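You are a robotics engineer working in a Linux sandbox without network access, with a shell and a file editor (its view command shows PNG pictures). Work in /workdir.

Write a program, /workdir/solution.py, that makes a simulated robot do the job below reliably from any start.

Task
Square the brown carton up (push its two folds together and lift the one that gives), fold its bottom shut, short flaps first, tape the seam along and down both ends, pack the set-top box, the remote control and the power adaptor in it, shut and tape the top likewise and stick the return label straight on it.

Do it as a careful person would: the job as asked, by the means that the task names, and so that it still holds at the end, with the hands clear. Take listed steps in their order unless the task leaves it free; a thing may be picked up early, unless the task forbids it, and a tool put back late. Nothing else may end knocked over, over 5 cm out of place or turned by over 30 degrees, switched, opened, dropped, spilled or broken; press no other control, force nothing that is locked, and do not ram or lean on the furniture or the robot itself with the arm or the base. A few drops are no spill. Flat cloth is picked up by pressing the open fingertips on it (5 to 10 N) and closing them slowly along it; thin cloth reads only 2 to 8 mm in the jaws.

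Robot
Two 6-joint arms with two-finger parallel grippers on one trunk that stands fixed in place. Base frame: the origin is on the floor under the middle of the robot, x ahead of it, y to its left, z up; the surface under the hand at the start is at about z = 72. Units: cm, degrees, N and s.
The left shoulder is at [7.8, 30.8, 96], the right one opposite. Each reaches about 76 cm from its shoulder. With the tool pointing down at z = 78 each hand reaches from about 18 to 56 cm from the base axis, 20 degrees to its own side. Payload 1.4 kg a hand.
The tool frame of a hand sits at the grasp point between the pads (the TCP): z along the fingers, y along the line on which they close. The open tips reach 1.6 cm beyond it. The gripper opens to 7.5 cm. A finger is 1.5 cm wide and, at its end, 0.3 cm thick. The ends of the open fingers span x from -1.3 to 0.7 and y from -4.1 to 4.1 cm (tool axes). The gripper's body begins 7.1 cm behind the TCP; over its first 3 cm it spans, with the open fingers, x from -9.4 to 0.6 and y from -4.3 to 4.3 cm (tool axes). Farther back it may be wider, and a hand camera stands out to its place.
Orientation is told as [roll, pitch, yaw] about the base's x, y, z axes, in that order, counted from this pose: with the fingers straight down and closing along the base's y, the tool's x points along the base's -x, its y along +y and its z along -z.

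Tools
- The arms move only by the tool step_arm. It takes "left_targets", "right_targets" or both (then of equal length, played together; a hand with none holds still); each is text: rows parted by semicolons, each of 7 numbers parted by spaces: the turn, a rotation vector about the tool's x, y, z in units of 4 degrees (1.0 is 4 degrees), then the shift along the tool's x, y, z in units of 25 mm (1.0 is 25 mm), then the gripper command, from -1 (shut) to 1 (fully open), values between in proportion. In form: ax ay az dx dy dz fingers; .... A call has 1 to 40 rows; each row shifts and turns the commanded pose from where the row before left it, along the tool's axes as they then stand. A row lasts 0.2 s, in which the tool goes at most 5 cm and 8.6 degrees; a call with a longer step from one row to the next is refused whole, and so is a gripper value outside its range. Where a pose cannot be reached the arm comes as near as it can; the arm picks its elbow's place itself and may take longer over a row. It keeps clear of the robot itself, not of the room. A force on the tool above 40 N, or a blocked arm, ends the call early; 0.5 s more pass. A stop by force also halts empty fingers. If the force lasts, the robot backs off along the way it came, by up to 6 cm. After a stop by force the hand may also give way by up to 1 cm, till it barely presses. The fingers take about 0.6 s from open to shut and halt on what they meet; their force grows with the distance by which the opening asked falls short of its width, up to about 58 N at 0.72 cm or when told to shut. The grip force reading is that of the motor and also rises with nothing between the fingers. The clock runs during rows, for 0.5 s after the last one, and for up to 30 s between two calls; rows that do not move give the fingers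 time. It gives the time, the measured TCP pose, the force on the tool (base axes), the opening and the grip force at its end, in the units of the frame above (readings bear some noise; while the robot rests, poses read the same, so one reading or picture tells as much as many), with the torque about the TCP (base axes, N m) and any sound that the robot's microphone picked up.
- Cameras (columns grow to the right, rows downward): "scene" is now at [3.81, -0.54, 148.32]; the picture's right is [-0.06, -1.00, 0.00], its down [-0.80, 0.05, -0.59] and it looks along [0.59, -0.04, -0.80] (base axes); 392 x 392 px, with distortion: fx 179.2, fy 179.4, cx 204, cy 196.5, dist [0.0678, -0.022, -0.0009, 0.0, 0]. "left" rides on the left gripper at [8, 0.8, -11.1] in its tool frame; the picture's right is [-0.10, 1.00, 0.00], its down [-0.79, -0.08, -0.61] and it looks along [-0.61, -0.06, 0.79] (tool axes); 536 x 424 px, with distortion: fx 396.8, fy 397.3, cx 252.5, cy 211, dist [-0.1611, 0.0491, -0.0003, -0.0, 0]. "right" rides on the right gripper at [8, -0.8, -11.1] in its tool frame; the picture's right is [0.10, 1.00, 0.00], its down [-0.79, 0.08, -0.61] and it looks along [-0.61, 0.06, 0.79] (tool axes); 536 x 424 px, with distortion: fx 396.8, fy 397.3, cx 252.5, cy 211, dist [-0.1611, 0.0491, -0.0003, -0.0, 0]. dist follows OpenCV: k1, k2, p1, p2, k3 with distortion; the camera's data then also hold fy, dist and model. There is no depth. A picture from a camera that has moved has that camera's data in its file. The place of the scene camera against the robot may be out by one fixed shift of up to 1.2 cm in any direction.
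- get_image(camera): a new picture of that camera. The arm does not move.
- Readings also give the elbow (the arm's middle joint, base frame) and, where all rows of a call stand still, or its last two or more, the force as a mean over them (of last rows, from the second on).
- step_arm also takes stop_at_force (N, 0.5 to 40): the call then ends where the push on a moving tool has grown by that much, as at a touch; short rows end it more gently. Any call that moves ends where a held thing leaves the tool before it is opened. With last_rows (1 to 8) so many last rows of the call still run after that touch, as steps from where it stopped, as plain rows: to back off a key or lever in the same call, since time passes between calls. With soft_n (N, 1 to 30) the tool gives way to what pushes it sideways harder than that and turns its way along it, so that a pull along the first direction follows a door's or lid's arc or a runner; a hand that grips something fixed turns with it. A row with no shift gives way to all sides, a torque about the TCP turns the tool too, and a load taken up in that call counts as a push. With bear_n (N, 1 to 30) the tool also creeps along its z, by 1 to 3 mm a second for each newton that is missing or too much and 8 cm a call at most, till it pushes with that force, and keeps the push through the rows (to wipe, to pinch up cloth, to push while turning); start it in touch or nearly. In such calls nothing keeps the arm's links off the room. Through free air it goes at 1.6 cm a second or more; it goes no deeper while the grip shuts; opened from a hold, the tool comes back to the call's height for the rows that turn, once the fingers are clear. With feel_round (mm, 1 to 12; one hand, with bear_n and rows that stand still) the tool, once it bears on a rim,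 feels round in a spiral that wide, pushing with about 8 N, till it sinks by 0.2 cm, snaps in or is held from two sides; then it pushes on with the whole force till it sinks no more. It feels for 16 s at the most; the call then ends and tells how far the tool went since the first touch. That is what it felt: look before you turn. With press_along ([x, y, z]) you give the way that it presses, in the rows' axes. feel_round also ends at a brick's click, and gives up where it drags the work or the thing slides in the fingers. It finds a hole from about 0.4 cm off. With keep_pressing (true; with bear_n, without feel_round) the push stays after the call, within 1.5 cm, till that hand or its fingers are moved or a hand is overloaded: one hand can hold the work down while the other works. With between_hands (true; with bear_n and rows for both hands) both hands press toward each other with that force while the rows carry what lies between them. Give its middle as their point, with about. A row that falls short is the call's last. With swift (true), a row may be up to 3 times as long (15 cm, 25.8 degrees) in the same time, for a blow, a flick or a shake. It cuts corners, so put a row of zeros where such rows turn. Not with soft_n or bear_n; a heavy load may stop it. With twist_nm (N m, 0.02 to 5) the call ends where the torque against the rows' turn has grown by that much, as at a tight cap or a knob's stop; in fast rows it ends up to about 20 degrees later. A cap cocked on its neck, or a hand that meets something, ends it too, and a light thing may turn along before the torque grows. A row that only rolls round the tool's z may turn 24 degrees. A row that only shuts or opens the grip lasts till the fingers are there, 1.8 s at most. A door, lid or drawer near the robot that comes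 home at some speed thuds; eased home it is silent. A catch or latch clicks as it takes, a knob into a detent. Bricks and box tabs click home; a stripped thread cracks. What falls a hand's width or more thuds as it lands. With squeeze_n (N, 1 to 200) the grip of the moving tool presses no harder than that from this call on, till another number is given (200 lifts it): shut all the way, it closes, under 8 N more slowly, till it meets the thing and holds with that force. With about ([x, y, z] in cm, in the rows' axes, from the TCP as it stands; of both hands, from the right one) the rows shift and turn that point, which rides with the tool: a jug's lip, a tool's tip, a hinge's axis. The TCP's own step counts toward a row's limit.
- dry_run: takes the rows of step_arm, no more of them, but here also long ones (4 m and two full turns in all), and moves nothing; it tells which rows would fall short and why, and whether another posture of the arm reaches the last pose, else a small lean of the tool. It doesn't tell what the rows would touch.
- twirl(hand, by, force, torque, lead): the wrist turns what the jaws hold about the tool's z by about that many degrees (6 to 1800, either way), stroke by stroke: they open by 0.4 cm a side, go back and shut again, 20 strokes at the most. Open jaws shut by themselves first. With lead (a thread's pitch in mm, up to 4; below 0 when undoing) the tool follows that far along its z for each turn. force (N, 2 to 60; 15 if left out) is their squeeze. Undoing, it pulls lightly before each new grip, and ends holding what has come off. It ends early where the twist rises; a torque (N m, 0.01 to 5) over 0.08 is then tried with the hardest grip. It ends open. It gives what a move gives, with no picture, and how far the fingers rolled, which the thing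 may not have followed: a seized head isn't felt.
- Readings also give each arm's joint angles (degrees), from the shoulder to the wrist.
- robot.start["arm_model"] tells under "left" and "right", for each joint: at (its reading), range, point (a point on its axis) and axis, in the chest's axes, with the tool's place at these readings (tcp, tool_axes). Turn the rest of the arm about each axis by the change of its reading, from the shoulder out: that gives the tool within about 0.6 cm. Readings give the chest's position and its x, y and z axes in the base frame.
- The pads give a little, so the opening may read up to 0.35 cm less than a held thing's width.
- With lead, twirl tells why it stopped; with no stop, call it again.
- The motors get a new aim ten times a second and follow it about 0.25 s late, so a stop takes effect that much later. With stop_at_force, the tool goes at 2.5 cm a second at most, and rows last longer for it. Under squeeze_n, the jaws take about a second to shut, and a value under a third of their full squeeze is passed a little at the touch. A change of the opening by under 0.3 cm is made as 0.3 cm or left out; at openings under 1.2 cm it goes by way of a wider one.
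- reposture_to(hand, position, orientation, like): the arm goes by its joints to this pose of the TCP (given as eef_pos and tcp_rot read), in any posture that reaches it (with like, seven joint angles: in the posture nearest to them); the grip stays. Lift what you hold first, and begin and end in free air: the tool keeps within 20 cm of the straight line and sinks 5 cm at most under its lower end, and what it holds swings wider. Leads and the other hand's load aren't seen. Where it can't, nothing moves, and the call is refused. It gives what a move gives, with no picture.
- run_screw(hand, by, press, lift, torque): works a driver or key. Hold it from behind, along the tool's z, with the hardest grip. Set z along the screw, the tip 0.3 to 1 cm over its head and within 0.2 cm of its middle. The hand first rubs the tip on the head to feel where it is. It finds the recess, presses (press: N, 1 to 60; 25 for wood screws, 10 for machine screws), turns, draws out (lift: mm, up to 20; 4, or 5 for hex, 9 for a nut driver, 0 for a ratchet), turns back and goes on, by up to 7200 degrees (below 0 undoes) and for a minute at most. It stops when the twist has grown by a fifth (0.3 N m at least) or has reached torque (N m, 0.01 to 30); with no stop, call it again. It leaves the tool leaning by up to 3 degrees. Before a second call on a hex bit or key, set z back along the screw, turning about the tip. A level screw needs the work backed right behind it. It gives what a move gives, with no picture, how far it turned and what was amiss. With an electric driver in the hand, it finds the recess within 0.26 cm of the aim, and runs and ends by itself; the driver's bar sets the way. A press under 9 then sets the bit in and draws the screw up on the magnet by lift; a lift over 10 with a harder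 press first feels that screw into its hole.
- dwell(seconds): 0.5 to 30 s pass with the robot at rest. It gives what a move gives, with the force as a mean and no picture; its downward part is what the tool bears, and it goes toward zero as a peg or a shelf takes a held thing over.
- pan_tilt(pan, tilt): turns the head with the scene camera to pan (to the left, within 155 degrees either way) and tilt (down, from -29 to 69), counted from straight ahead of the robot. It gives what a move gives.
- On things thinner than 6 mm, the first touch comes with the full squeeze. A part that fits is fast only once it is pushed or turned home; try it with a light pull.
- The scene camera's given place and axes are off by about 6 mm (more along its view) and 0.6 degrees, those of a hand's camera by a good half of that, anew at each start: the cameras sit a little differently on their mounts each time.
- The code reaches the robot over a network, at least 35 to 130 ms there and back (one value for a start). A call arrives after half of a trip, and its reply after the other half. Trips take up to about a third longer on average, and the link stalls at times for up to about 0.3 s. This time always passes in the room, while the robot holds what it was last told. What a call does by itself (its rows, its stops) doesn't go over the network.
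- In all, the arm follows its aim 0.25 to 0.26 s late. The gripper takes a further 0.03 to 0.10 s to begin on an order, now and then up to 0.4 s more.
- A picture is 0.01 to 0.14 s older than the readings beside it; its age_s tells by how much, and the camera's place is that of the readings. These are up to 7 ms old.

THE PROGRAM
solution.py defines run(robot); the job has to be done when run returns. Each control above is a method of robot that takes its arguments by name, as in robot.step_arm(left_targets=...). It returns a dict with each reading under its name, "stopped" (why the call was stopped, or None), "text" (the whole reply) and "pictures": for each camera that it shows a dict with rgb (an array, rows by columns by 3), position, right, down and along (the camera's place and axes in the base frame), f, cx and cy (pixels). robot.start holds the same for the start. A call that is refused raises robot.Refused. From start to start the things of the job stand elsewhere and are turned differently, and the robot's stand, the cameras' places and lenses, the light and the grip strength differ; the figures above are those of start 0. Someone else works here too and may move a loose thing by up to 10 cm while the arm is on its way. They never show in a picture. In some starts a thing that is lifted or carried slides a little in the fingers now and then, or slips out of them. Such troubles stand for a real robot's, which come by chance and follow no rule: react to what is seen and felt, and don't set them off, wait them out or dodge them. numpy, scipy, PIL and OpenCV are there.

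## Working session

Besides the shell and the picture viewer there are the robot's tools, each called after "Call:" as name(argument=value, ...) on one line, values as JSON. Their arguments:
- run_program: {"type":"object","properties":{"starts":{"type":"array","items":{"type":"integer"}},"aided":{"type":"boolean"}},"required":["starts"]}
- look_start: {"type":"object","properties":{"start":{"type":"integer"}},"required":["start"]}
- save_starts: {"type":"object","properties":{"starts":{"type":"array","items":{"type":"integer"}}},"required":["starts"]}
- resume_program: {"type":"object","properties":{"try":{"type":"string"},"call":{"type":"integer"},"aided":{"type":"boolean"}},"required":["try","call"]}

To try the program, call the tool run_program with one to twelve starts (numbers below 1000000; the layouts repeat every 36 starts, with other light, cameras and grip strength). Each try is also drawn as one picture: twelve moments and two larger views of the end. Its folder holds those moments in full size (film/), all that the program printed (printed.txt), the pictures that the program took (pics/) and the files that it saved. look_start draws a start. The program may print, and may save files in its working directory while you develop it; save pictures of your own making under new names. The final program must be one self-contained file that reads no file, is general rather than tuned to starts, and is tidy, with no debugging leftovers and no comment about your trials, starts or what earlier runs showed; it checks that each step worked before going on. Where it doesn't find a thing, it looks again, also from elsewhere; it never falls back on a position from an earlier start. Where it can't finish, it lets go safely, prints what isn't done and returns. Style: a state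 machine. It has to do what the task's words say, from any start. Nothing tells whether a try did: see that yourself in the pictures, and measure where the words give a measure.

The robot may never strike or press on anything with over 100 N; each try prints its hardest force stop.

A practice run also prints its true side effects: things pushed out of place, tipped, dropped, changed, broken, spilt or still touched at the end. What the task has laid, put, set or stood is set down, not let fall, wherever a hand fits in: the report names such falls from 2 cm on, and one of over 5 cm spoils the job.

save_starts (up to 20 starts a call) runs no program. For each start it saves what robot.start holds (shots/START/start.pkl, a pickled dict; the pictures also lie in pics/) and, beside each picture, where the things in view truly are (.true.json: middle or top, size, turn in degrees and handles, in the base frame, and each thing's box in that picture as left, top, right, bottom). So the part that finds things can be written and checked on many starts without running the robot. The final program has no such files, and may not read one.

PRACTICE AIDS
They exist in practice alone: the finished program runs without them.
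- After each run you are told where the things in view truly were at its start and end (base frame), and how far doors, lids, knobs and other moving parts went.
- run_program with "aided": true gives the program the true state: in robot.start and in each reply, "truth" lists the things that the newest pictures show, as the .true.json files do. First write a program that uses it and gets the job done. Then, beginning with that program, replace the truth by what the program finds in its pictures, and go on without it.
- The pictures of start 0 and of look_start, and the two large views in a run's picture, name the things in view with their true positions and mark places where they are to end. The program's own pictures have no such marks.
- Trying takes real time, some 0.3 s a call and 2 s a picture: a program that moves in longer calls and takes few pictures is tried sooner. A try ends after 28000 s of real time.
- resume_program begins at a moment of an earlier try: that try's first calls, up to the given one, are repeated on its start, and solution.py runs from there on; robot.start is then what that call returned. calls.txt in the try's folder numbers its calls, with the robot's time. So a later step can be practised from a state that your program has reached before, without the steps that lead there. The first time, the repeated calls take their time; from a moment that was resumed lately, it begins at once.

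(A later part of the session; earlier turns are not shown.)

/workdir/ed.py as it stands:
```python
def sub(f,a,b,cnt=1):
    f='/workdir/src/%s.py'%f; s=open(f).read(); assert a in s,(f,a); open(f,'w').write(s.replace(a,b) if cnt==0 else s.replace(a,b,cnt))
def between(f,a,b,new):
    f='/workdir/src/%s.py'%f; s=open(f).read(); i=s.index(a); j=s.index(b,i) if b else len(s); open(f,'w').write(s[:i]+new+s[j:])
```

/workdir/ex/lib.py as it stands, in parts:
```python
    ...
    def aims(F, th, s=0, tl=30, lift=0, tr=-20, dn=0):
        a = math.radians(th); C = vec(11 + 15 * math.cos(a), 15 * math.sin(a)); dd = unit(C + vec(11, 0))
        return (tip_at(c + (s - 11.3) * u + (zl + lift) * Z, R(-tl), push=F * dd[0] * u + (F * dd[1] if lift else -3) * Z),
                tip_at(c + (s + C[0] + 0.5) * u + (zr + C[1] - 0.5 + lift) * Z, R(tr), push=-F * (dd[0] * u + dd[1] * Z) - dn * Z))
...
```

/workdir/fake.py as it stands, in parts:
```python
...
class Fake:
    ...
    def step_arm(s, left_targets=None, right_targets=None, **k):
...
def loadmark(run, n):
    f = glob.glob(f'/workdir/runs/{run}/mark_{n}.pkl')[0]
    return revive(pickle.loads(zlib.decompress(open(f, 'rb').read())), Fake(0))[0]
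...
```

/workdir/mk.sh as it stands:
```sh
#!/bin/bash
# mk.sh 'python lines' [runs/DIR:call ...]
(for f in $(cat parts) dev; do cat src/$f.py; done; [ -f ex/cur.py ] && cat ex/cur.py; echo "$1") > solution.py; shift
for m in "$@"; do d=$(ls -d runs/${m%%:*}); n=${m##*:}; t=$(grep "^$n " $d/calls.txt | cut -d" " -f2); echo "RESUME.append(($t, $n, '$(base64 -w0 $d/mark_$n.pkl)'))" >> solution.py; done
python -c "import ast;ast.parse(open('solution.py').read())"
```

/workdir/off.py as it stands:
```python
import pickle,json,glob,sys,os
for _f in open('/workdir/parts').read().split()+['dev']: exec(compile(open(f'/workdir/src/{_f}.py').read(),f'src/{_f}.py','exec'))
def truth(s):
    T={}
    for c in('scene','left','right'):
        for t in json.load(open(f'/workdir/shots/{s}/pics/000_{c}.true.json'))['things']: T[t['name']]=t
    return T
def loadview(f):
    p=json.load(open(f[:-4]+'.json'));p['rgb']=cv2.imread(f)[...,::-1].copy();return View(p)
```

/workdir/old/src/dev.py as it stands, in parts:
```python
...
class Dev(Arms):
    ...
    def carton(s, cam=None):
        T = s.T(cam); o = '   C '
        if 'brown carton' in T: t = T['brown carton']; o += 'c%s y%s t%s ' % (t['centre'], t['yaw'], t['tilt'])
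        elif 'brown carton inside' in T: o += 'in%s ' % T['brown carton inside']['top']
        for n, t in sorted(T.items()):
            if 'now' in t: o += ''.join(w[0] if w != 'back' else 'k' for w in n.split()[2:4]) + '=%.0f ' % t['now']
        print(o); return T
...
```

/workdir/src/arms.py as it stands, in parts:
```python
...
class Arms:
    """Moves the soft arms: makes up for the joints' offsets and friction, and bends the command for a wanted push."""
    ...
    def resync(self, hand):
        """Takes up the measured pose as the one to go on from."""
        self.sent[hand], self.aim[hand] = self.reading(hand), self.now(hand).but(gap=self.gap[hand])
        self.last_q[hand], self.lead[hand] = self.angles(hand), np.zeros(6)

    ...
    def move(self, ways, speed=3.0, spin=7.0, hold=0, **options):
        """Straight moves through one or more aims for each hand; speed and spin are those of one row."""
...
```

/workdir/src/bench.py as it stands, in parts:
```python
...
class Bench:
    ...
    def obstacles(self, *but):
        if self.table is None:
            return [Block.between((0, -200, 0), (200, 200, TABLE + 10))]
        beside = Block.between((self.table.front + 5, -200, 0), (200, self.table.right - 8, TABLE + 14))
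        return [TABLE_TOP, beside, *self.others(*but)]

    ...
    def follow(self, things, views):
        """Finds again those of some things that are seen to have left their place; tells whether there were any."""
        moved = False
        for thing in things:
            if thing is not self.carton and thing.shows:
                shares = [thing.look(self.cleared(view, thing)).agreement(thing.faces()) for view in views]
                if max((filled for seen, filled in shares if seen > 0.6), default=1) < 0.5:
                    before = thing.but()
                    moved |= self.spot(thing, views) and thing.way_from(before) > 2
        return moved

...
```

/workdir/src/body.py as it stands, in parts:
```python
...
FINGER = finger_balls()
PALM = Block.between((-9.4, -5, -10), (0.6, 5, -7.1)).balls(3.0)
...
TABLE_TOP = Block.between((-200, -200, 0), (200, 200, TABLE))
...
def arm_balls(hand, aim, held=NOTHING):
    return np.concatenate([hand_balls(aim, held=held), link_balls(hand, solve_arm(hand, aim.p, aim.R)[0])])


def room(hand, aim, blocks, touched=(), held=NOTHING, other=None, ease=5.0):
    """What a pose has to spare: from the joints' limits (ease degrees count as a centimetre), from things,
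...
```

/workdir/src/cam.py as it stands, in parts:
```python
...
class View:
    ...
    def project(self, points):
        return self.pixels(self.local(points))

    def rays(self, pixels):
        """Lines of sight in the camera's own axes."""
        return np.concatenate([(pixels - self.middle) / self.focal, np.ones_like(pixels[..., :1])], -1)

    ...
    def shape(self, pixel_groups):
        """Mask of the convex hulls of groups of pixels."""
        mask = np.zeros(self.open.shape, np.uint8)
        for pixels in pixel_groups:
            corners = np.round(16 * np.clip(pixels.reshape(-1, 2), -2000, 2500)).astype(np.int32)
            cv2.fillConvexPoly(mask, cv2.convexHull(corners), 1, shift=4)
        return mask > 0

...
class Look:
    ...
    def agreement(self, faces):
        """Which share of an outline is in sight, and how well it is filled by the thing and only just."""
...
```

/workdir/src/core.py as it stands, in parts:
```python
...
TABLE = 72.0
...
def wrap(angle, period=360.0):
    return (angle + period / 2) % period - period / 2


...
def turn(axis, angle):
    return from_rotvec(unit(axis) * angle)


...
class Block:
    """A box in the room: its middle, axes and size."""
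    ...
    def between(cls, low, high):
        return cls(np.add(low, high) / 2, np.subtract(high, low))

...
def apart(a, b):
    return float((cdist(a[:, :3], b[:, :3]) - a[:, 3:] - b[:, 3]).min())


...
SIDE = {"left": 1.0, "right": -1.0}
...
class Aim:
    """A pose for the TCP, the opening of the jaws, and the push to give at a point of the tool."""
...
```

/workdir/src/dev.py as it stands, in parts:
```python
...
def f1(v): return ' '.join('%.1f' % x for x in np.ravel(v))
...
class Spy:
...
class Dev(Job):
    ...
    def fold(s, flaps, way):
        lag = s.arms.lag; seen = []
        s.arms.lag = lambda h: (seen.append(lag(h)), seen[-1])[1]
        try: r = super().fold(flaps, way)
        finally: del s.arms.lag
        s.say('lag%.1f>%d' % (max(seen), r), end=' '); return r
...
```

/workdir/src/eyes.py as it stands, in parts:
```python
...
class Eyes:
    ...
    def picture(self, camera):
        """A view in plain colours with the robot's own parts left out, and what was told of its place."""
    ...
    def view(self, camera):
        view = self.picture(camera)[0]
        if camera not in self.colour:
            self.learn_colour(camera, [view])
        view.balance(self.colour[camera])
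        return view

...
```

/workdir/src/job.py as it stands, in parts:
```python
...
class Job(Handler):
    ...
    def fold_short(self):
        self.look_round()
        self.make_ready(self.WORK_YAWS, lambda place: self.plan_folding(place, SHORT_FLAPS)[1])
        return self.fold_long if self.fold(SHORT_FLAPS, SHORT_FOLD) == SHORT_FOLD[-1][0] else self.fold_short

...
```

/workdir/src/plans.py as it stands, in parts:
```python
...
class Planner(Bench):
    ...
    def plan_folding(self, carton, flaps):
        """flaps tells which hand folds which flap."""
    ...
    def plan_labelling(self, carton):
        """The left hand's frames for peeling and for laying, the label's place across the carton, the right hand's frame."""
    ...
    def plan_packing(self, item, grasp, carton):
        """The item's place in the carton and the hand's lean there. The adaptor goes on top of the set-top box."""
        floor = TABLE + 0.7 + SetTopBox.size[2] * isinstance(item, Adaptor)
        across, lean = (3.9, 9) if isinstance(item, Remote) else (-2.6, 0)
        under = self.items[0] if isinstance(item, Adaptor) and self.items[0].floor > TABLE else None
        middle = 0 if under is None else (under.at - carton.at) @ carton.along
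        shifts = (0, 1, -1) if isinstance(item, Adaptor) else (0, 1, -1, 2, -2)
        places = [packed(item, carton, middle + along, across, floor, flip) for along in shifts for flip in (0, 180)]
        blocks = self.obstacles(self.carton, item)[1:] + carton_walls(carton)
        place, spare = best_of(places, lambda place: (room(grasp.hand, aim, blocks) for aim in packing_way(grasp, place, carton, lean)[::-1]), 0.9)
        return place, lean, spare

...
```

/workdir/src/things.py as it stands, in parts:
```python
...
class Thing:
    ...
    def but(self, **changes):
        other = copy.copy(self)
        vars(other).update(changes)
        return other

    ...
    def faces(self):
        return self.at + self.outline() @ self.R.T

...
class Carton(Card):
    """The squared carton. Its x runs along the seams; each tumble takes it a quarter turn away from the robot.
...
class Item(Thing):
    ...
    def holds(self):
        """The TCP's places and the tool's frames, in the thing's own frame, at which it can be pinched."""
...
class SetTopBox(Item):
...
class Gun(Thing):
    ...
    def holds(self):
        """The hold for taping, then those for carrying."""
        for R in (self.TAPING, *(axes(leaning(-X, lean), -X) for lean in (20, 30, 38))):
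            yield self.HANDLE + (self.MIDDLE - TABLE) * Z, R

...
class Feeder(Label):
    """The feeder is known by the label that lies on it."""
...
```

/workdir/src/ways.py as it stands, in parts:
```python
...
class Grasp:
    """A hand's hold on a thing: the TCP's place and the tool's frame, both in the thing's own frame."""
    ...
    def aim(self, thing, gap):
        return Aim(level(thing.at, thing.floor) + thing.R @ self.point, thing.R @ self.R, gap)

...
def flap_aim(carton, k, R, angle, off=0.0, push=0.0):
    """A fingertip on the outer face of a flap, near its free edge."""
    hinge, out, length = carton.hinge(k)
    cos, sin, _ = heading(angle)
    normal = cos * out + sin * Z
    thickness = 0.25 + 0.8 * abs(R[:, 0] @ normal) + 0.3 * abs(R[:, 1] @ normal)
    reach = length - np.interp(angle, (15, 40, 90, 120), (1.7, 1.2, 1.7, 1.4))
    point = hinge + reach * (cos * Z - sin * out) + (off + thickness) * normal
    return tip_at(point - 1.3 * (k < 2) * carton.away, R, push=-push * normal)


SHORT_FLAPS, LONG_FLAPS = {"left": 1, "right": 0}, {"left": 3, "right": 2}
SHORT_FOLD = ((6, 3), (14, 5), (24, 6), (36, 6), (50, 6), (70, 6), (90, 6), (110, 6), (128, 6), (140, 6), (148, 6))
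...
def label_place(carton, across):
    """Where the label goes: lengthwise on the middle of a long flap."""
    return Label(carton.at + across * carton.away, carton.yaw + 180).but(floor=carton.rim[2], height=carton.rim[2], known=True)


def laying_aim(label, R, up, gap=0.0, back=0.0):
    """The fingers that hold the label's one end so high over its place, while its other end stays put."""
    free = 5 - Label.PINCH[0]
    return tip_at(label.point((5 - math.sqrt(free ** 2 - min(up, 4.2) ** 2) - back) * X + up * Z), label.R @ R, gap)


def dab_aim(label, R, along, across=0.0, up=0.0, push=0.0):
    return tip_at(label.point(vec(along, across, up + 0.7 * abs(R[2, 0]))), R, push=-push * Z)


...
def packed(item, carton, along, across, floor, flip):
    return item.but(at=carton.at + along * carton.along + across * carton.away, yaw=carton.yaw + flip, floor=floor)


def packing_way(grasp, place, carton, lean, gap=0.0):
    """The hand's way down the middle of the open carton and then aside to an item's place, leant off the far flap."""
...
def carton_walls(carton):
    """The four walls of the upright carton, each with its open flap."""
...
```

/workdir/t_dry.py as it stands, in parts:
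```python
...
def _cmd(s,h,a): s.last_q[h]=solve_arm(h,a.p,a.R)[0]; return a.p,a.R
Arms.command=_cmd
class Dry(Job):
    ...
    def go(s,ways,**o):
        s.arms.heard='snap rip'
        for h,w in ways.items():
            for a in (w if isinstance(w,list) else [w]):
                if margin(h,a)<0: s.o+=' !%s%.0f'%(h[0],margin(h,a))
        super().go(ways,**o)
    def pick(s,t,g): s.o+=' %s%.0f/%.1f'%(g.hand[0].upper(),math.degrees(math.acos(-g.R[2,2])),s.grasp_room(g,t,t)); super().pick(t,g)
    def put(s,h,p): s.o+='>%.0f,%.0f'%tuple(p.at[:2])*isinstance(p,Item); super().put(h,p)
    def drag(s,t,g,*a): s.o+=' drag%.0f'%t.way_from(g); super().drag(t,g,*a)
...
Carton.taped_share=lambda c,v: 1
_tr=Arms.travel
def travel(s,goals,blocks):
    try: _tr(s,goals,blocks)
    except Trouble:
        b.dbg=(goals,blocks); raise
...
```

```bash
cd /workdir && cat > /tmp/e.py <<'E'
from ed import *
sub('cam','''    def rays(self, pixels):''','''    def takes_in(self, points):
        """Whether all the points lie within the picture."""
        pixels = self.project(points)
        return bool(((pixels > 0) & (pixels < self.open.shape[::-1])).all())

    def rays(self, pixels):''')
sub('bench','''agreement(thing.faces()) for view in views]''','''agreement(thing.faces()) for view in views if view.takes_in(thing.faces())]''')
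sub('ways','''    """A fingertip on the outer face of a flap, near its free edge."""
    hinge, out, length = carton.hinge(k)
''','''    """A fingertip on the outer face of a flap, near its free edge. The hands lean apart where the short flaps come closest."""
    hinge, out, length = carton.hinge(k)
    R = turn(np.cross(Z, out), (k < 2) * np.interp(angle, (6, 36, 90, 128), (0, 11, 11, 0))) @ R
''')
E
python - < /tmp/e.py; cat > /tmp/e.py <<'E'
s=open('t_dry.py').read()
s=s.replace("Arms.command=_cmd","_real=Arms.command\nArms.command=_cmd")
s=s.replace("        super().go(ways,**o)\n","""        super().go(ways,**o)
    def step2(s): pass
""",1)
s+=""
s=s.replace("_tr=Arms.travel","""_pl=Arms.play
def play(s,steps,*a,**k):
    r=_pl(s,steps,*a,**k)
    if any(s.aim[h].push.any() for h in SIDE):
        lq,ld=dict(s.last_q),dict(s.lead)
        d=apart(*[arm_balls(h,Aim(*_real(s,h,s.aim[h]),s.gap[h])) for h in SIDE]); s.last_q,s.lead=lq,ld
        if d<4: b.o+=' ~%.1f'%d
    return r
Arms.play=play
_tr=Arms.travel""")
open('t_dry.py','w').write(s)
E
python - < /tmp/e.py; (python t_dry.py 1 4 0 > /tmp/d1 &  python t_dry.py 2 3 5 > /tmp/d2; wait); cat /tmp/d1 /tmp/d2
```

```text
1  R20/2.5| drag15||| t43,-15,95/0.7|| R20/2.5| f0.9| s45,-15,130/1.2 f1.1 ~3.7 ~3.7 ~3.9| T0.9 R15/1.5 !l-1| t45,-15,95/1.2| t45,-15,95/1.3|| R0/0.8 P0.6| drag3 R14/1.8 P0.3| L0/1.0>38,4 R0/1.6 P0.6|| f0.9| s45,-15,130/1.2 f1.0 ~3.4 ~3.2 ~3.8| T0.9 R15/1.5| L1.1| ~2.0 ~1.6|| R20/2.5| 9s 817s
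4  R38/2.5| drag11||| t43,-15,95/0.7|| R30/0.4| f0.9| s45,-15,130/1.2 f1.1 ~3.7 ~3.7 ~3.9| T1.6 R15/1.4 !l-1| t45,-15,95/1.2| t45,-15,95/1.3|| L0/1.6>35,4 R0/1.7 P0.6| L12/1.7>35,6 R0/1.4 P0.7| L12/1.5>38,6 R12/1.0 P0.5|| f0.9| s45,-15,130/1.2 f1.0 ~3.4 ~3.2 ~3.8| T1.5 R15/1.4| L1.1| ~2.0 ~1.6|| R20/2.5| 9s 850s
0  R30/2.5| drag10||| t39,-15,95/1.2|| R30/2.2| f0.9| s45,-17,130/1.2 f1.0 ~3.6 ~3.8| T1.9 R15/1.6| t43,-17,95/1.2| t45,-19,95/1.3|| R0/1.1 P0.6| L0/0.4>39,2 R0/2.5 P0.7| drag7 L0/2.2>39,2 R0/2.5 P0.6|| f0.9| s45,-15,130/1.2 f1.0 ~3.4 ~3.2 ~3.8| T1.5 R15/1.6| L1.1| ~1.9 ~1.6|| R20/2.5| 9s 838s
2  R20/2.5| drag10||| t43,-15,95/0.7|| R20/2.5| f0.9| s43,-15,124/2.1 f1.0 ~3.5 ~3.4 ~3.9| T1.3 R15/1.6| t45,-15,95/0.7| t45,-15,95/1.3|| R0/1.7 P0.6| L0/1.8>26,6 R14/1.3 P0.3| R0/1.1 P0.6|| f0.9| s43,-15,124/1.9 f0.9 ~3.3 ~3.3 ~3.7 ~3.8| T1.4 R15/1.6| L1.2| ~2.3 ~2.0|| R20/2.5| 20s 808s
3  R20/2.5| drag10||| t43,-15,95/0.7|| R20/0.9| f0.9| s45,-15,130/1.2 f1.1 ~3.7 ~3.7 ~3.9| T1.6 R15/1.7 !l-1| t45,-15,95/1.2| t45,-15,95/1.3|| L40/2.5>34,4 R0/1.4 P0.6| L40/2.5>37,4 R12/1.5 P0.3| L12/1.1>34,4 R12/1.4 P0.5|| f0.9| s45,-15,130/1.2 f1.0 ~3.4 ~3.2 ~3.8| T1.5 R15/1.7| L1.1| ~2.0 ~1.6|| R20/2.5| 9s 852s
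5  R38/1.5| drag20||| t45,-15,85/1.0|| R38/2.5| f0.8| s45,-17,130/1.2 f1.0 ~3.6 ~3.8| T1.9 R15/1.6| t45,-17,95/1.2| t45,-17,95/1.3|| R0/0.9 P0.6| R14/0.2 P1.0| drag3 L25/1.2>38,2 R0/1.3 P0.6|| f0.9| s45,-15,130/1.2 f1.0 ~3.4 ~3.2 ~3.8| T1.5 R15/1.6| L0.9| ~2.1 ~1.6|| R20/2.5| 9s 823s
```

```bash
cd /workdir && mkdir -p ex && cat > ex/cur.py <<'E'
def run(robot):
    job = Dev(Spy(robot)); A = job.arms
    job.table = tb = object.__new__(Table); tb.front, tb.left, tb.back, tb.right = 25, 25, 93, -62; tb.leaflet = Block.between((90, -40, 72), (120, 0, 104))
    c = Carton((45, -15, 0), 130).but(tumbles=3, known=True); job.carton = c; job.feeder = Feeder((62, 12, 0), 0)
    def probe(name, aims, way):
        A.travel({h: a.but(SIDE[h] * 4 * way + 6 * Z) for h, a in aims.items()}, [TABLE_TOP])
        rows = {}
        for h, a in aims.items():
            p, R = A.sent[h]; rows[h + '_targets'] = '; '.join('0 0 0 %f %f %f -1' % tuple(R.T @ d / 2.5) for d in [-SIDE[h] * 0.2 * way] * 30)
        t = robot.dry_run(**rows)['text']; import re
        k = re.search(r'rows? (\d+)', t); print(name, t[:230])
        if k:
            b = [arm_balls(h, Aim(A.sent[h][0] - SIDE[h] * 0.2 * int(k[1]) * way, A.sent[h][1], 0)) for h in SIDE]
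            D = cdist(b[0][:, :3], b[1][:, :3]) - b[0][:, 3:] - b[1][:, 3]; i, j = np.unravel_index(D.argmin(), D.shape); print('  apart %.1f' % D.min(), i, j, 2 * len(FINGER), len(PALM), 'extra', 4 - 0.2 * int(k[1]))
    fr = job.plan_folding(c, LONG_FLAPS)[0]
    probe('long', {h: flap_aim(c, k, fr[h], 80) for h, k in LONG_FLAPS.items()}, c.away)
    _, laying, across, pressing, _ = job.plan_labelling(c); L = label_place(c, across)
    probe('label', {'left': laying_aim(L, laying, 1), 'right': dab_aim(L, pressing, 0.6)}, c.along)
    c.yaw = 95; fr = job.plan_folding(c, SHORT_FLAPS)[0]
    probe('short', {h: flap_aim(c, k, fr[h], 70) for h, k in SHORT_FLAPS.items()}, c.along)
    probe('short0', {h: Aim(flap_aim(c, k, fr[h], 70).p, fr[h], 0) for h, k in SHORT_FLAPS.items()}, c.along)
E
./mk.sh ""; rm ex/cur.py
```

```text
(no output)
```

Call:
run_program(starts=[4], aided=true)

```text
start 4: the program ran to its end; ended at 17 s after 9 calls; force stops 0; side effects: none; picture: runs/108_start4/film.png
truly, at the start (base frame, cm): brown carton middle [49.0, -8.7, 72.2], turned -90.0 degrees; set-top box middle [35.7, 9.8, 73.4], turned -129.0 degrees; brown carton inside top [44.8, -8.7, 79.8], turned -90.0 degrees; remote control middle [52.6, 22.4, 73.0], turned 11.0 degrees; power adaptor middle [46.5, 7.4, 73.5], turned -59.0 degrees; return label middle [63.8, 12.8, 79.5], turned -90.0 degrees; brown carton front bottom flap middle [40.4, -8.7, 72.2], turned to 0.0 degrees (shut 90.0, open 0.0); brown carton left bottom flap middle [40.8, -5.2, 72.8], turned to 0.0 degrees (shut 90.0, open 0.0); brown carton back bottom flap middle [40.4, -23.7, 73.1], turned to 0.0 degrees (shut 90.0, open 0.0); brown carton left wall middle [49.0, -5.2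, 72.8], turned to 2.0 degrees (shut 90.0, open 0.0); brown carton back wall middle [49.0, -23.7, 73.1], turned to 178.0 degrees (shut 90.0, open 0.0); brown carton front top flap middle [57.6, -8.7, 72.2], turned to 0.0 degrees (shut 90.0, open 0.0); brown carton left top flap middle [57.2, -5.2, 72.8], turned to 0.0 degrees (shut 90.0, open 0.0); brown carton back top flap middle [57.6, -23.7, 73.1], turned to 0.0 degrees (shut 90.0, open 0.0); blue tape gun middle [53.4, -46.8, 74.9], turned 10.0 degrees; label feeder middle [67.1, 12.8, 75.7], turned -90.0 degrees
truly, at the end (base frame, cm): brown carton middle [49.0, -8.7, 72.2], turned -90.0 degrees; set-top box middle [35.7, 9.8, 73.4], turned -129.0 degrees; brown carton inside top [44.8, -8.7, 79.8], turned -90.0 degrees; remote control middle [52.6, 22.4, 73.0], turned 11.0 degrees; power adaptor middle [46.5, 7.4, 73.5], turned -59.0 degrees; return label middle [63.8, 12.8, 79.5], turned -90.0 degrees; brown carton back bottom flap middle [40.4, -23.7, 73.1], turned to 0.0 degrees (shut 90.0, open 0.0); brown carton left bottom flap middle [40.8, -5.2, 72.8], turned to 0.0 degrees (shut 90.0, open 0.0); brown carton back wall middle [49.0, -23.7, 73.1], turned to 178.0 degrees (shut 90.0, open 0.0); brown carton front bottom flap middle [40.4, -8.7, 72.2], turned to 0.0 degrees (shut 90.0, open 0.0); brown carton left wall middle [49.0, -5.2, 72.8], turned to 2.0 degrees (shut 90.0, open 0.0); brown carton back top flap middle [57.6, -23.7, 73.1], turned to 0.0 degrees (shut 90.0, open 0.0); brown carton left top flap middle [57.2, -5.2, 72.8], turned to 0.0 degrees (shut 90.0, open 0.0); brown carton front top flap middle [57.6, -8.7, 72.2], turned to 0.0 degrees (shut 90.0, open 0.0); blue tape gun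 middle [53.4, -46.8, 74.9], turned 10.0 degrees; label feeder middle [67.1, 12.8, 75.7], turned -90.0 degrees
truly, parts that move: brown carton front bottom flap turns from 90 (shut) to 0 (open) degrees: 0 at the start, 0 to 0 on the way, 0 at the end; brown carton left bottom flap turns from 90 (shut) to 0 (open) degrees: 0 at the start, 0 to 0 on the way, 0 at the end; brown carton back bottom flap turns from 90 (shut) to 0 (open) degrees: 0 at the start, 0 to 0 on the way, 0 at the end; brown carton left wall turns from 90 (shut) to 0 (open) degrees: 2 at the start, 2 to 2 on the way, 2 at the end; brown carton back wall turns from 90 (shut) to 0 (open) degrees: 178 at the start, 178 to 178 on the way, 178 at the end; brown carton front top flap turns from 90 (shut) to 0 (open) degrees: 0 at the start, 0 to 0 on the way, 0 at the end; brown carton left top flap turns from 90 (shut) to 0 (open) degrees: 0 at the start, 0 to 0 on the way, 0 at the end; brown carton back top flap turns from 90 (shut) to 0 (open) degrees: 0 at the start, 0 to 0 on the way, 0 at the end
long every row is in reach
label every row is in reach
short every row is in reach
short0 left hand would fall short: row 25, 28 (row 25: the arm can't take that pose from this posture; short by 0.4 cm and 0.0 degrees; no clear posture reaches the last pose from here; it does with the tool turned by [-14.0, -2.0, -5.0]
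  apart 1.9 117 123 92 32 extra -1.0
```

```bash
cd /workdir && cat > ex/cur.py <<'E'
def run(robot):
    job = Dev(Spy(robot)); A = job.arms
    job.table = tb = object.__new__(Table); tb.front, tb.left, tb.back, tb.right = 25, 25, 93, -62; tb.leaflet = Block.between((90, -40, 72), (120, 0, 104))
    c = Carton((45, -15, 0), 130).but(tumbles=3, known=True); job.carton = c; job.feeder = Feeder((62, 12, 0), 0)
    def probe(name, aims, way):
        A.travel({h: a.but(SIDE[h] * 2 * way + 4 * Z) for h, a in aims.items()}, [TABLE_TOP]); A.robot = robot
        for k in range(1, 22):
            rows = {h + '_targets': '0 0 0 %f %f %f -1' % tuple(A.sent[h][1].T @ (-SIDE[h] * 0.2 * way) / 2.5) for h in SIDE}
            A.reply = robot.step_arm(**rows)
            if 'out of reach' in A.reply['text'] or A.reply['stopped']: break
        b = [arm_balls(h, Aim(A.sent[h][0] - SIDE[h] * 0.2 * k * way, A.sent[h][1], 0)) for h in SIDE]
        D = cdist(b[0][:, :3], b[1][:, :3]) - b[0][:, 3:] - b[1][:, 3]; i, j = np.unravel_index(D.argmin(), D.shape)
        print(name, 'apart %.1f' % D.min(), i, j, 'extra %.1f' % (2 - 0.2 * k), [l[50:150] for l in A.reply['text'].split('\n') if 'out of reach' in l][:1])
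        for h in SIDE: A.resync(h)
        A.move({h: A.aim[h].but(SIDE[h] * 5 * way) for h in SIDE})
    fr = job.plan_folding(c, LONG_FLAPS)[0]
    probe('long', {h: flap_aim(c, k, fr[h], 80) for h, k in LONG_FLAPS.items()}, c.away)
    _, laying, across, pressing, _ = job.plan_labelling(c); L = label_place(c, across)
    probe('label', {'left': laying_aim(L, laying, 1), 'right': dab_aim(L, pressing, 0.6)}, c.along)
    c.yaw = 95; fr = job.plan_folding(c, SHORT_FLAPS)[0]
    probe('short0', {h: Aim(flap_aim(c, k, fr[h], 70).p, fr[h], 0) for h, k in SHORT_FLAPS.items()}, c.along)
E
./mk.sh ""; rm ex/cur.py
```

```text
(no output)
```

Call:
resume_program(try="108_start4", call=1, aided=true)

```text
start 4: the program crashed; ended at 5 s after 0 calls; force stops 0; side effects: none; picture: runs/109_start4/film.png
truly, at the start (base frame, cm): brown carton middle [49.0, -8.7, 72.2], turned -90.0 degrees; set-top box middle [35.7, 9.8, 73.4], turned -129.0 degrees; brown carton inside top [44.8, -8.7, 79.8], turned -90.0 degrees; remote control middle [52.6, 22.4, 73.0], turned 11.0 degrees; power adaptor middle [46.5, 7.4, 73.5], turned -59.0 degrees; return label middle [63.8, 12.8, 79.5], turned -90.0 degrees; brown carton front bottom flap middle [40.4, -8.7, 72.2], turned to 0.0 degrees (shut 90.0, open 0.0); brown carton left bottom flap middle [40.8, -5.2, 72.8], turned to 0.0 degrees (shut 90.0, open 0.0); brown carton back bottom flap middle [40.4, -23.7, 73.1], turned to 0.0 degrees (shut 90.0, open 0.0); brown carton left wall middle [49.0, -5.2, 72.8], turned to 2.0 degrees (shut 90.0, open 0.0); brown carton back wall middle [49.0, -23.7, 73.1], turned to 178.0 degrees (shut 90.0, open 0.0); brown carton front top flap middle [57.6, -8.7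, 72.2], turned to 0.0 degrees (shut 90.0, open 0.0); brown carton left top flap middle [57.2, -5.2, 72.8], turned to 0.0 degrees (shut 90.0, open 0.0); brown carton back top flap middle [57.6, -23.7, 73.1], turned to 0.0 degrees (shut 90.0, open 0.0); blue tape gun middle [53.4, -46.8, 74.9], turned 10.0 degrees; label feeder middle [67.1, 12.8, 75.7], turned -90.0 degrees
truly, at the end (base frame, cm): brown carton middle [49.0, -8.7, 72.2], turned -90.0 degrees; set-top box middle [35.7, 9.8, 73.4], turned -129.0 degrees; brown carton inside top [44.8, -8.7, 79.8], turned -90.0 degrees; remote control middle [52.6, 22.4, 73.0], turned 11.0 degrees; power adaptor middle [46.5, 7.4, 73.5], turned -59.0 degrees; return label middle [63.8, 12.8, 79.5], turned -90.0 degrees; brown carton back bottom flap middle [40.4, -23.7, 73.1], turned to 0.0 degrees (shut 90.0, open 0.0); brown carton left wall middle [49.0, -5.2, 72.8], turned to 2.0 degrees (shut 90.0, open 0.0); brown carton back wall middle [49.0, -23.7, 73.1], turned to 178.0 degrees (shut 90.0, open 0.0); brown carton left top flap middle [57.2, -5.2, 72.8], turned to 0.0 degrees (shut 90.0, open 0.0); brown carton front top flap middle [57.6, -8.7, 72.2], turned to 0.0 degrees (shut 90.0, open 0.0); brown carton left bottom flap middle [40.8, -5.2, 72.8], turned to 0.0 degrees (shut 90.0, open 0.0); brown carton front bottom flap middle [40.4, -8.7, 72.2], turned to 0.0 degrees (shut 90.0, open 0.0); brown carton back top flap middle [57.6, -23.7, 73.1], turned to 0.0 degrees (shut 90.0, open 0.0); label feeder middle [67.1, 12.8, 75.7], turned -90.0 degrees; blue tape gun middle [53.4, -46.8, 74.9], turned 10.0 degrees
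truly, parts that move: brown carton front bottom flap turns from 90 (shut) to 0 (open) degrees: 0 at the start, 0 to 0 on the way, 0 at the end; brown carton left bottom flap turns from 90 (shut) to 0 (open) degrees: 0 at the start, 0 to 0 on the way, 0 at the end; brown carton back bottom flap turns from 90 (shut) to 0 (open) degrees: 0 at the start, 0 to 0 on the way, 0 at the end; brown carton left wall turns from 90 (shut) to 0 (open) degrees: 2 at the start, 2 to 2 on the way, 2 at the end; brown carton back wall turns from 90 (shut) to 0 (open) degrees: 178 at the start, 178 to 178 on the way, 178 at the end; brown carton front top flap turns from 90 (shut) to 0 (open) degrees: 0 at the start, 0 to 0 on the way, 0 at the end; brown carton left top flap turns from 90 (shut) to 0 (open) degrees: 0 at the start, 0 to 0 on the way, 0 at the end; brown carton back top flap turns from 90 (shut) to 0 (open) degrees: 0 at the start, 0 to 0 on the way, 0 at the end
Traceback (most recent call last):
  File "solution.py", line 2368, in run
    job = Dev(Spy(robot)); A = job.arms
  File "solution.py", line 1865, in __init__
    super().__init__(robot)
    ~~~~~~~~~~~~~~~~^^^^^^^
  File "solution.py", line 1187, in __init__
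    self.eyes = Eyes(self.arms)
                ~~~~^^^^^^^^^^^
  File "solution.py", line 1070, in __init__
    view, (p, R) = View(arms.robot.start["pictures"][hand]), arms.reading(hand)
                        ~~~~~~~~~~~~~~~~~~~~~~~~~~~~^^^^^^
KeyError: 'left'
```

Call:
run_program(starts=[4], aided=true)

```text
start 4: the program ran to its end; ended at 63 s after 65 calls; force stops 0; side effects: none; picture: runs/110_start4/film.png
truly, at the start (base frame, cm): brown carton middle [49.0, -8.7, 72.2], turned -90.0 degrees; set-top box middle [35.7, 9.8, 73.4], turned -129.0 degrees; brown carton inside top [44.8, -8.7, 79.8], turned -90.0 degrees; remote control middle [52.6, 22.4, 73.0], turned 11.0 degrees; power adaptor middle [46.5, 7.4, 73.5], turned -59.0 degrees; return label middle [63.8, 12.8, 79.5], turned -90.0 degrees; brown carton front bottom flap middle [40.4, -8.7, 72.2], turned to 0.0 degrees (shut 90.0, open 0.0); brown carton left bottom flap middle [40.8, -5.2, 72.8], turned to 0.0 degrees (shut 90.0, open 0.0); brown carton back bottom flap middle [40.4, -23.7, 73.1], turned to 0.0 degrees (shut 90.0, open 0.0); brown carton left wall middle [49.0, -5.2, 72.8], turned to 2.0 degrees (shut 90.0, open 0.0); brown carton back wall middle [49.0, -23.7, 73.1], turned to 178.0 degrees (shut 90.0, open 0.0); brown carton front top flap middle [57.6, -8.7, 72.2], turned to 0.0 degrees (shut 90.0, open 0.0); brown carton left top flap middle [57.2, -5.2, 72.8], turned to 0.0 degrees (shut 90.0, open 0.0); brown carton back top flap middle [57.6, -23.7, 73.1], turned to 0.0 degrees (shut 90.0, open 0.0); blue tape gun middle [53.4, -46.8, 74.9], turned 10.0 degrees; label feeder middle [67.1, 12.8, 75.7], turned -90.0 degrees
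truly, at the end (base frame, cm): brown carton middle [49.0, -8.7, 72.2], turned -90.0 degrees; set-top box middle [35.7, 9.8, 73.4], turned -129.0 degrees; brown carton inside top [44.8, -8.7, 79.8], turned -90.0 degrees; remote control middle [52.6, 22.4, 73.0], turned 11.0 degrees; power adaptor middle [46.5, 7.4, 73.5], turned -59.0 degrees; return label middle [63.8, 12.8, 79.5], turned -90.0 degrees; brown carton left bottom flap middle [40.8, -5.2, 72.8], turned to 0.0 degrees (shut 90.0, open 0.0); brown carton back bottom flap middle [40.4, -23.7, 73.1], turned to 0.0 degrees (shut 90.0, open 0.0); brown carton front bottom flap middle [40.4, -8.7, 72.2], turned to 0.0 degrees (shut 90.0, open 0.0); brown carton left wall middle [49.0, -5.2, 72.8], turned to 2.0 degrees (shut 90.0, open 0.0); brown carton back wall middle [49.0, -23.7, 73.1], turned to 178.0 degrees (shut 90.0, open 0.0); brown carton left top flap middle [57.2, -5.2, 72.8], turned to 0.0 degrees (shut 90.0, open 0.0); brown carton back top flap middle [57.6, -23.7, 73.1], turned to 0.0 degrees (shut 90.0, open 0.0); brown carton front top flap middle [57.6, -8.7, 72.2], turned to 0.0 degrees (shut 90.0, open 0.0); blue tape gun middle [53.4, -46.8, 74.9], turned 10.0 degrees; label feeder middle [67.1, 12.8, 75.7], turned -90.0 degrees
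truly, parts that move: brown carton front bottom flap turns from 90 (shut) to 0 (open) degrees: 0 at the start, 0 to 0 on the way, 0 at the end; brown carton left bottom flap turns from 90 (shut) to 0 (open) degrees: 0 at the start, 0 to 0 on the way, 0 at the end; brown carton back bottom flap turns from 90 (shut) to 0 (open) degrees: 0 at the start, 0 to 0 on the way, 0 at the end; brown carton left wall turns from 90 (shut) to 0 (open) degrees: 2 at the start, 2 to 2 on the way, 2 at the end; brown carton back wall turns from 90 (shut) to 0 (open) degrees: 178 at the start, 178 to 178 on the way, 178 at the end; brown carton front top flap turns from 90 (shut) to 0 (open) degrees: 0 at the start, 0 to 0 on the way, 0 at the end; brown carton left top flap turns from 90 (shut) to 0 (open) degrees: 0 at the start, 0 to 0 on the way, 0 at the end; brown carton back top flap turns from 90 (shut) to 0 (open) degrees: 0 at the start, 0 to 0 on the way, 0 at the end
long apart 0.3 53 49 extra -2.2 []
label apart 0.1 10 13 extra -2.2 []
short0 apart 1.1 117 123 extra -1.4 ["rm can: row 1 (row 1: the arm can't take that pose from this posture; short by 0.4 cm and 0.0 degree"]
```

```bash
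cd /workdir && ./mk.sh "MOST_TROUBLES=2; AWAY=False" 107_start4:284 107_start1:134
```

```text
(no output)
```

Call:
resume_program(try="107_start4", call=284, aided=true)

```text
start 4: the program ran to its end; ended at 999 s after 283 calls; force stops 0; side effects: none; picture: runs/111_start4/film.png
truly, at the start (base frame, cm): brown carton middle [49.0, -8.7, 72.2], turned -90.0 degrees; set-top box middle [35.7, 9.8, 73.4], turned -129.0 degrees; brown carton inside top [44.8, -8.7, 79.8], turned -90.0 degrees; remote control middle [52.6, 22.4, 73.0], turned 11.0 degrees; power adaptor middle [46.5, 7.4, 73.5], turned -59.0 degrees; return label middle [63.8, 12.8, 79.5], turned -90.0 degrees; brown carton front bottom flap middle [40.4, -8.7, 72.2], turned to 0.0 degrees (shut 90.0, open 0.0); brown carton left bottom flap middle [40.8, -5.2, 72.8], turned to 0.0 degrees (shut 90.0, open 0.0); brown carton back bottom flap middle [40.4, -23.7, 73.1], turned to 0.0 degrees (shut 90.0, open 0.0); brown carton left wall middle [49.0, -5.2, 72.8], turned to 2.0 degrees (shut 90.0, open 0.0); brown carton back wall middle [49.0, -23.7, 73.1], turned to 178.0 degrees (shut 90.0, open 0.0); brown carton front top flap middle [57.6, -8.7, 72.2], turned to 0.0 degrees (shut 90.0, open 0.0); brown carton left top flap middle [57.2, -5.2, 72.8], turned to 0.0 degrees (shut 90.0, open 0.0); brown carton back top flap middle [57.6, -23.7, 73.1], turned to 0.0 degrees (shut 90.0, open 0.0); blue tape gun middle [53.4, -46.8, 74.9], turned 10.0 degrees; label feeder middle [67.1, 12.8, 75.7], turned -90.0 degrees
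truly, at the end (base frame, cm): brown carton middle [54.5, -13.1, 77.0], turned -83.0 degrees; remote control middle [50.1, -11.8, 73.7], turned 94.0 degrees; return label middle [63.8, 12.8, 79.5], turned -90.0 degrees; blue tape gun middle [53.3, -53.8, 74.9], turned 27.0 degrees; brown carton back top flap middle [39.4, -15.5, 85.6], turned to 0.9 degrees (shut 90.0, open 0.0); brown carton right wall middle [48.2, -25.4, 77.0], turned to 87.4 degrees (shut 90.0, open 0.0); brown carton right top flap middle [47.6, -21.7, 81.2], turned to 93.9 degrees (shut 90.0, open 0.0); brown carton back wall middle [39.3, -15.5, 77.0], turned to 92.6 degrees (shut 90.0, open 0.0); brown carton right bottom flap middle [47.6, -21.7, 72.5], turned to 89.7 degrees (shut 90.0, open 0.0)
truly, parts that move: brown carton front bottom flap turns from 90 (shut) to 0 (open) degrees: 0 at the start, 0 to 90.4 on the way, 90 at the end; brown carton left bottom flap turns from 90 (shut) to 0 (open) degrees: 0 at the start, 0 to 150.4 on the way, 89.7 at the end; brown carton back bottom flap turns from 90 (shut) to 0 (open) degrees: 0 at the start, 0 to 90.3 on the way, 90.1 at the end; brown carton left wall turns from 90 (shut) to 0 (open) degrees: 2 at the start, 2 to 135 on the way, 87.4 at the end; brown carton back wall turns from 90 (shut) to 0 (open) degrees: 178 at the start, 45 to 178 on the way, 92.6 at the end; brown carton front top flap turns from 90 (shut) to 0 (open) degrees: 0 at the start, -3.4 to 1.9 on the way, -1.2 at the end; brown carton left top flap turns from 90 (shut) to 0 (open) degrees: 0 at the start, -0.5 to 111.5 on the way, 66.7 at the end; brown carton back top flap turns from 90 (shut) to 0 (open) degrees: 0 at the start, -1 to 1.8 on the way, 0.9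 at the end
284 pack: T3 @45,-15,97 e[0.0 0.1 0.2 2.7] w88/90 f1,-0,-1,1 set[2.2 -1.0 2.0 1]
332 pack: T3 @45,-15,96 e[-0.6 0.1 0.2 -0.8] w88/90 f0,-0,-1,1 set[2.0 -2.2 2.1 -3] rem[2.0 4.1 1.7 -3]
375 pack: T3 @46,-15,97 e[0.5 0.1 0.2 0.8] w88/90 f-0,-0,-1,-1 set[2.2 -3.3 2.0 -4] rem[2.0 3.0 1.7 -3] pow[3.6 -2.8 5.0 1]
427 pack: T3 @46,-15,97 e[0.5 0.2 0.2 0.8] w88/90 f-,-0,-,-1 set[2.2 -3.3 2.0 -4] rem[2.0 3.0 1.7 -3] pow[3.6 -2.8 5.0 1]
lag1.9>140 428 fold_short: T3 @46,-15,99 e[-0.1 0.1 0.2 2.5] w88/90 f-,79,-,-0
lag1.6>140 454 fold_short: T3 @46,-15,100 e[-0.2 0.1 0.2 3.6] w87/90 f-,92,-,-0
lag1.6>140 476 fold_short: T3 @46,-15,100 e[-0.1 0.1 0.2 2.7] w87/90 f-,93,-,0
lag1.5>140 497 fold_short: T3 @46,-15,100 e[-0.0 0.2 0.2 3.0] w87/90 f-,94,-,0
lag1.6>140 519 fold_short: T3 @46,-15,99 e[-0.0 0.1 0.2 2.3] w87/90 f-,94,-,1
lag1.6>140 542 fold_short: T3 @46,-15,100 e[-0.1 0.1 0.2 3.2] w87/90 f-,94,-,1
Not done: shut and tape its top
```

```bash
cd /workdir && cat > /tmp/e.py <<'E'
from ed import *
between('plans','''        """The item's place in the carton and the hand's lean there.''','''        blocks = self.obstacles(self.carton, item)[1:] + carton_walls''','''        """The item's place in the carton and the hand's lean there.

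        The adaptor goes on top of the set-top box, in the middle, where the short flaps swing past it."""
        floor = TABLE + 0.7 + SetTopBox.size[2] * isinstance(item, Adaptor)
        across, lean = (3.9, 9) if isinstance(item, Remote) else (-2.6, 0)
        shifts = (0, 0.6, -0.6) if isinstance(item, Adaptor) else (0, 1, -1, 1.8, -1.8)
        places = [packed(item, carton, along, across, floor, flip) for along in shifts for flip in (0, 180)]
''')
sub('job','''        return self.fold_long if self.fold(SHORT_FLAPS, SHORT_FOLD) == SHORT_FOLD[-1][0] else self.fold_short''',
'''        bent_before = self.carton.flaps[:2].any()
        return self.fold_long if self.fold(SHORT_FLAPS, SHORT_FOLD) == SHORT_FOLD[-1][0] or bent_before else self.fold_short''')
E
python - < /tmp/e.py; cat > /tmp/a.py <<'E'
from fake import *
j=loadmark('111_start4',375); c=j.carton
for it in j.items:
    print(it.name)
    for p,R in it.holds():
        if R[2,2]<-0.95:
            g=Grasp('right',p,R); across,lean=(3.9,9) if isinstance(it,Remote) else (-2.6,0); floor=TABLE+0.7+2.8*isinstance(it,Adaptor)
            bl=j.obstacles(c,it)[1:]+carton_walls(c)
            r=[max(min(room('right',a,bl) for a in packing_way(g,packed(it,c,al,across,floor,f),c,lean)) for f in (0,180)) for al in (-2,-1,0,1,2,3)]
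            if max(r)>0: print('  ',f1(R[:,2]*10),f1(R[0,0]),'|',f1(r))
E
python - < /tmp/a.py
```

```text
set-top box
   -0.0 -0.0 -10.0 1.0 | 0.2 0.5 0.6 0.6 0.2 0.5
   -0.0 -0.0 -10.0 -1.0 | 0.2 0.5 0.6 0.6 0.2 0.5
   -2.1 -0.0 -9.8 1.0 | 0.3 0.0 0.2 0.0 0.3 0.4
   -2.1 -0.0 -9.8 -1.0 | 0.6 0.0 -0.9 0.0 0.5 0.3
   2.1 0.0 -9.8 1.0 | 0.6 0.0 -0.9 0.0 0.5 0.3
   2.1 0.0 -9.8 -1.0 | 0.3 0.0 0.2 0.0 0.3 0.4
   -2.1 -1.4 -9.7 -1.0 | -0.9 -0.9 -0.8 0.1 0.7 0.2
   2.1 1.4 -9.7 1.0 | -0.9 -0.9 -0.8 0.1 0.7 0.2
remote control
   -0.0 -0.0 -10.0 1.0 | 0.2 0.6 0.7 0.5 0.2 0.6
   -0.0 -0.0 -10.0 -1.0 | 0.2 0.5 0.7 0.5 0.2 0.6
   -2.1 -0.0 -9.8 1.0 | 0.3 0.0 0.2 0.0 0.3 0.4
   -2.1 -0.0 -9.8 -1.0 | 0.3 0.0 -0.9 0.0 0.3 0.3
   2.1 0.0 -9.8 1.0 | 0.3 0.0 -0.9 0.0 0.3 0.3
   2.1 0.0 -9.8 -1.0 | 0.3 0.0 0.2 0.0 0.3 0.4
   -0.0 -1.4 -9.9 1.0 | -0.4 0.6 0.9 -0.1 0.2 0.6
   -0.0 -1.4 -9.9 -1.0 | 0.2 -0.1 0.9 0.5 -0.4 -0.2
   -2.1 -1.4 -9.7 1.0 | 0.3 -0.2 0.2 0.0 -0.4 -0.1
   -2.1 -1.4 -9.7 -1.0 | 1.0 0.0 -0.6 -0.4 -0.4 -0.4
   2.1 -1.4 -9.7 1.0 | -0.4 -0.4 -0.6 0.0 1.0 0.2
   2.1 -1.4 -9.7 -1.0 | -0.4 0.0 0.2 -0.2 0.3 0.4
   0.0 1.4 -9.9 1.0 | 0.2 -0.1 0.9 0.5 -0.4 -0.3
   0.0 1.4 -9.9 -1.0 | -0.4 0.5 0.8 -0.2 0.2 0.6
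   -2.1 1.4 -9.7 1.0 | -0.4 0.0 0.2 -0.2 0.3 0.4
   -2.1 1.4 -9.7 -1.0 | -0.4 -0.4 -0.6 0.0 1.0 0.2
   2.1 1.4 -9.7 1.0 | 1.0 0.0 -0.6 -0.4 -0.4 -0.4
   2.1 1.4 -9.7 -1.0 | 0.3 -0.2 0.2 0.0 -0.4 -0.1
power adaptor
   -0.0 -0.0 -10.0 1.0 | 0.2 0.5 0.6 0.6 0.2 0.5
   -0.0 -0.0 -10.0 -1.0 | 0.2 0.5 0.6 0.6 0.2 0.5
   -2.1 -0.0 -9.8 1.0 | 0.3 0.0 0.2 0.0 0.3 0.4
   -2.1 -0.0 -9.8 -1.0 | 0.6 0.5 -0.4 0.5 0.5 0.5
   2.1 0.0 -9.8 1.0 | 0.6 0.5 -0.4 0.5 0.5 0.5
   2.1 0.0 -9.8 -1.0 | 0.3 0.0 0.2 0.0 0.3 0.4
   -2.1 -1.4 -9.7 -1.0 | -0.4 -0.4 -0.4 0.5 0.7 0.3
   2.1 1.4 -9.7 1.0 | -0.4 -0.4 -0.4 0.5 0.7 0.3
```

```bash
cd /workdir && cat > /tmp/a.py <<'E'
from fake import *
for n in (332,375,427):
  j=loadmark('111_start4',n); c=j.carton
  print(n,[(t.name[:3],f1([(t.at-c.at)@c.along,(t.at-c.at)@c.away,wrap(t.yaw-c.yaw,180)])) for t in j.items if t.floor>TABLE])
E
python - < /tmp/a.py
```

```text
332 [('set', '2.0 -2.6 0.0')]
375 [('set', '1.8 -3.0 1.7'), ('rem', '0.0 3.9 0.0')]
427 [('set', '2.1 -4.0 0.1'), ('rem', '0.0 2.8 -1.5'), ('pow', '3.1 -2.6 0.0')]
```

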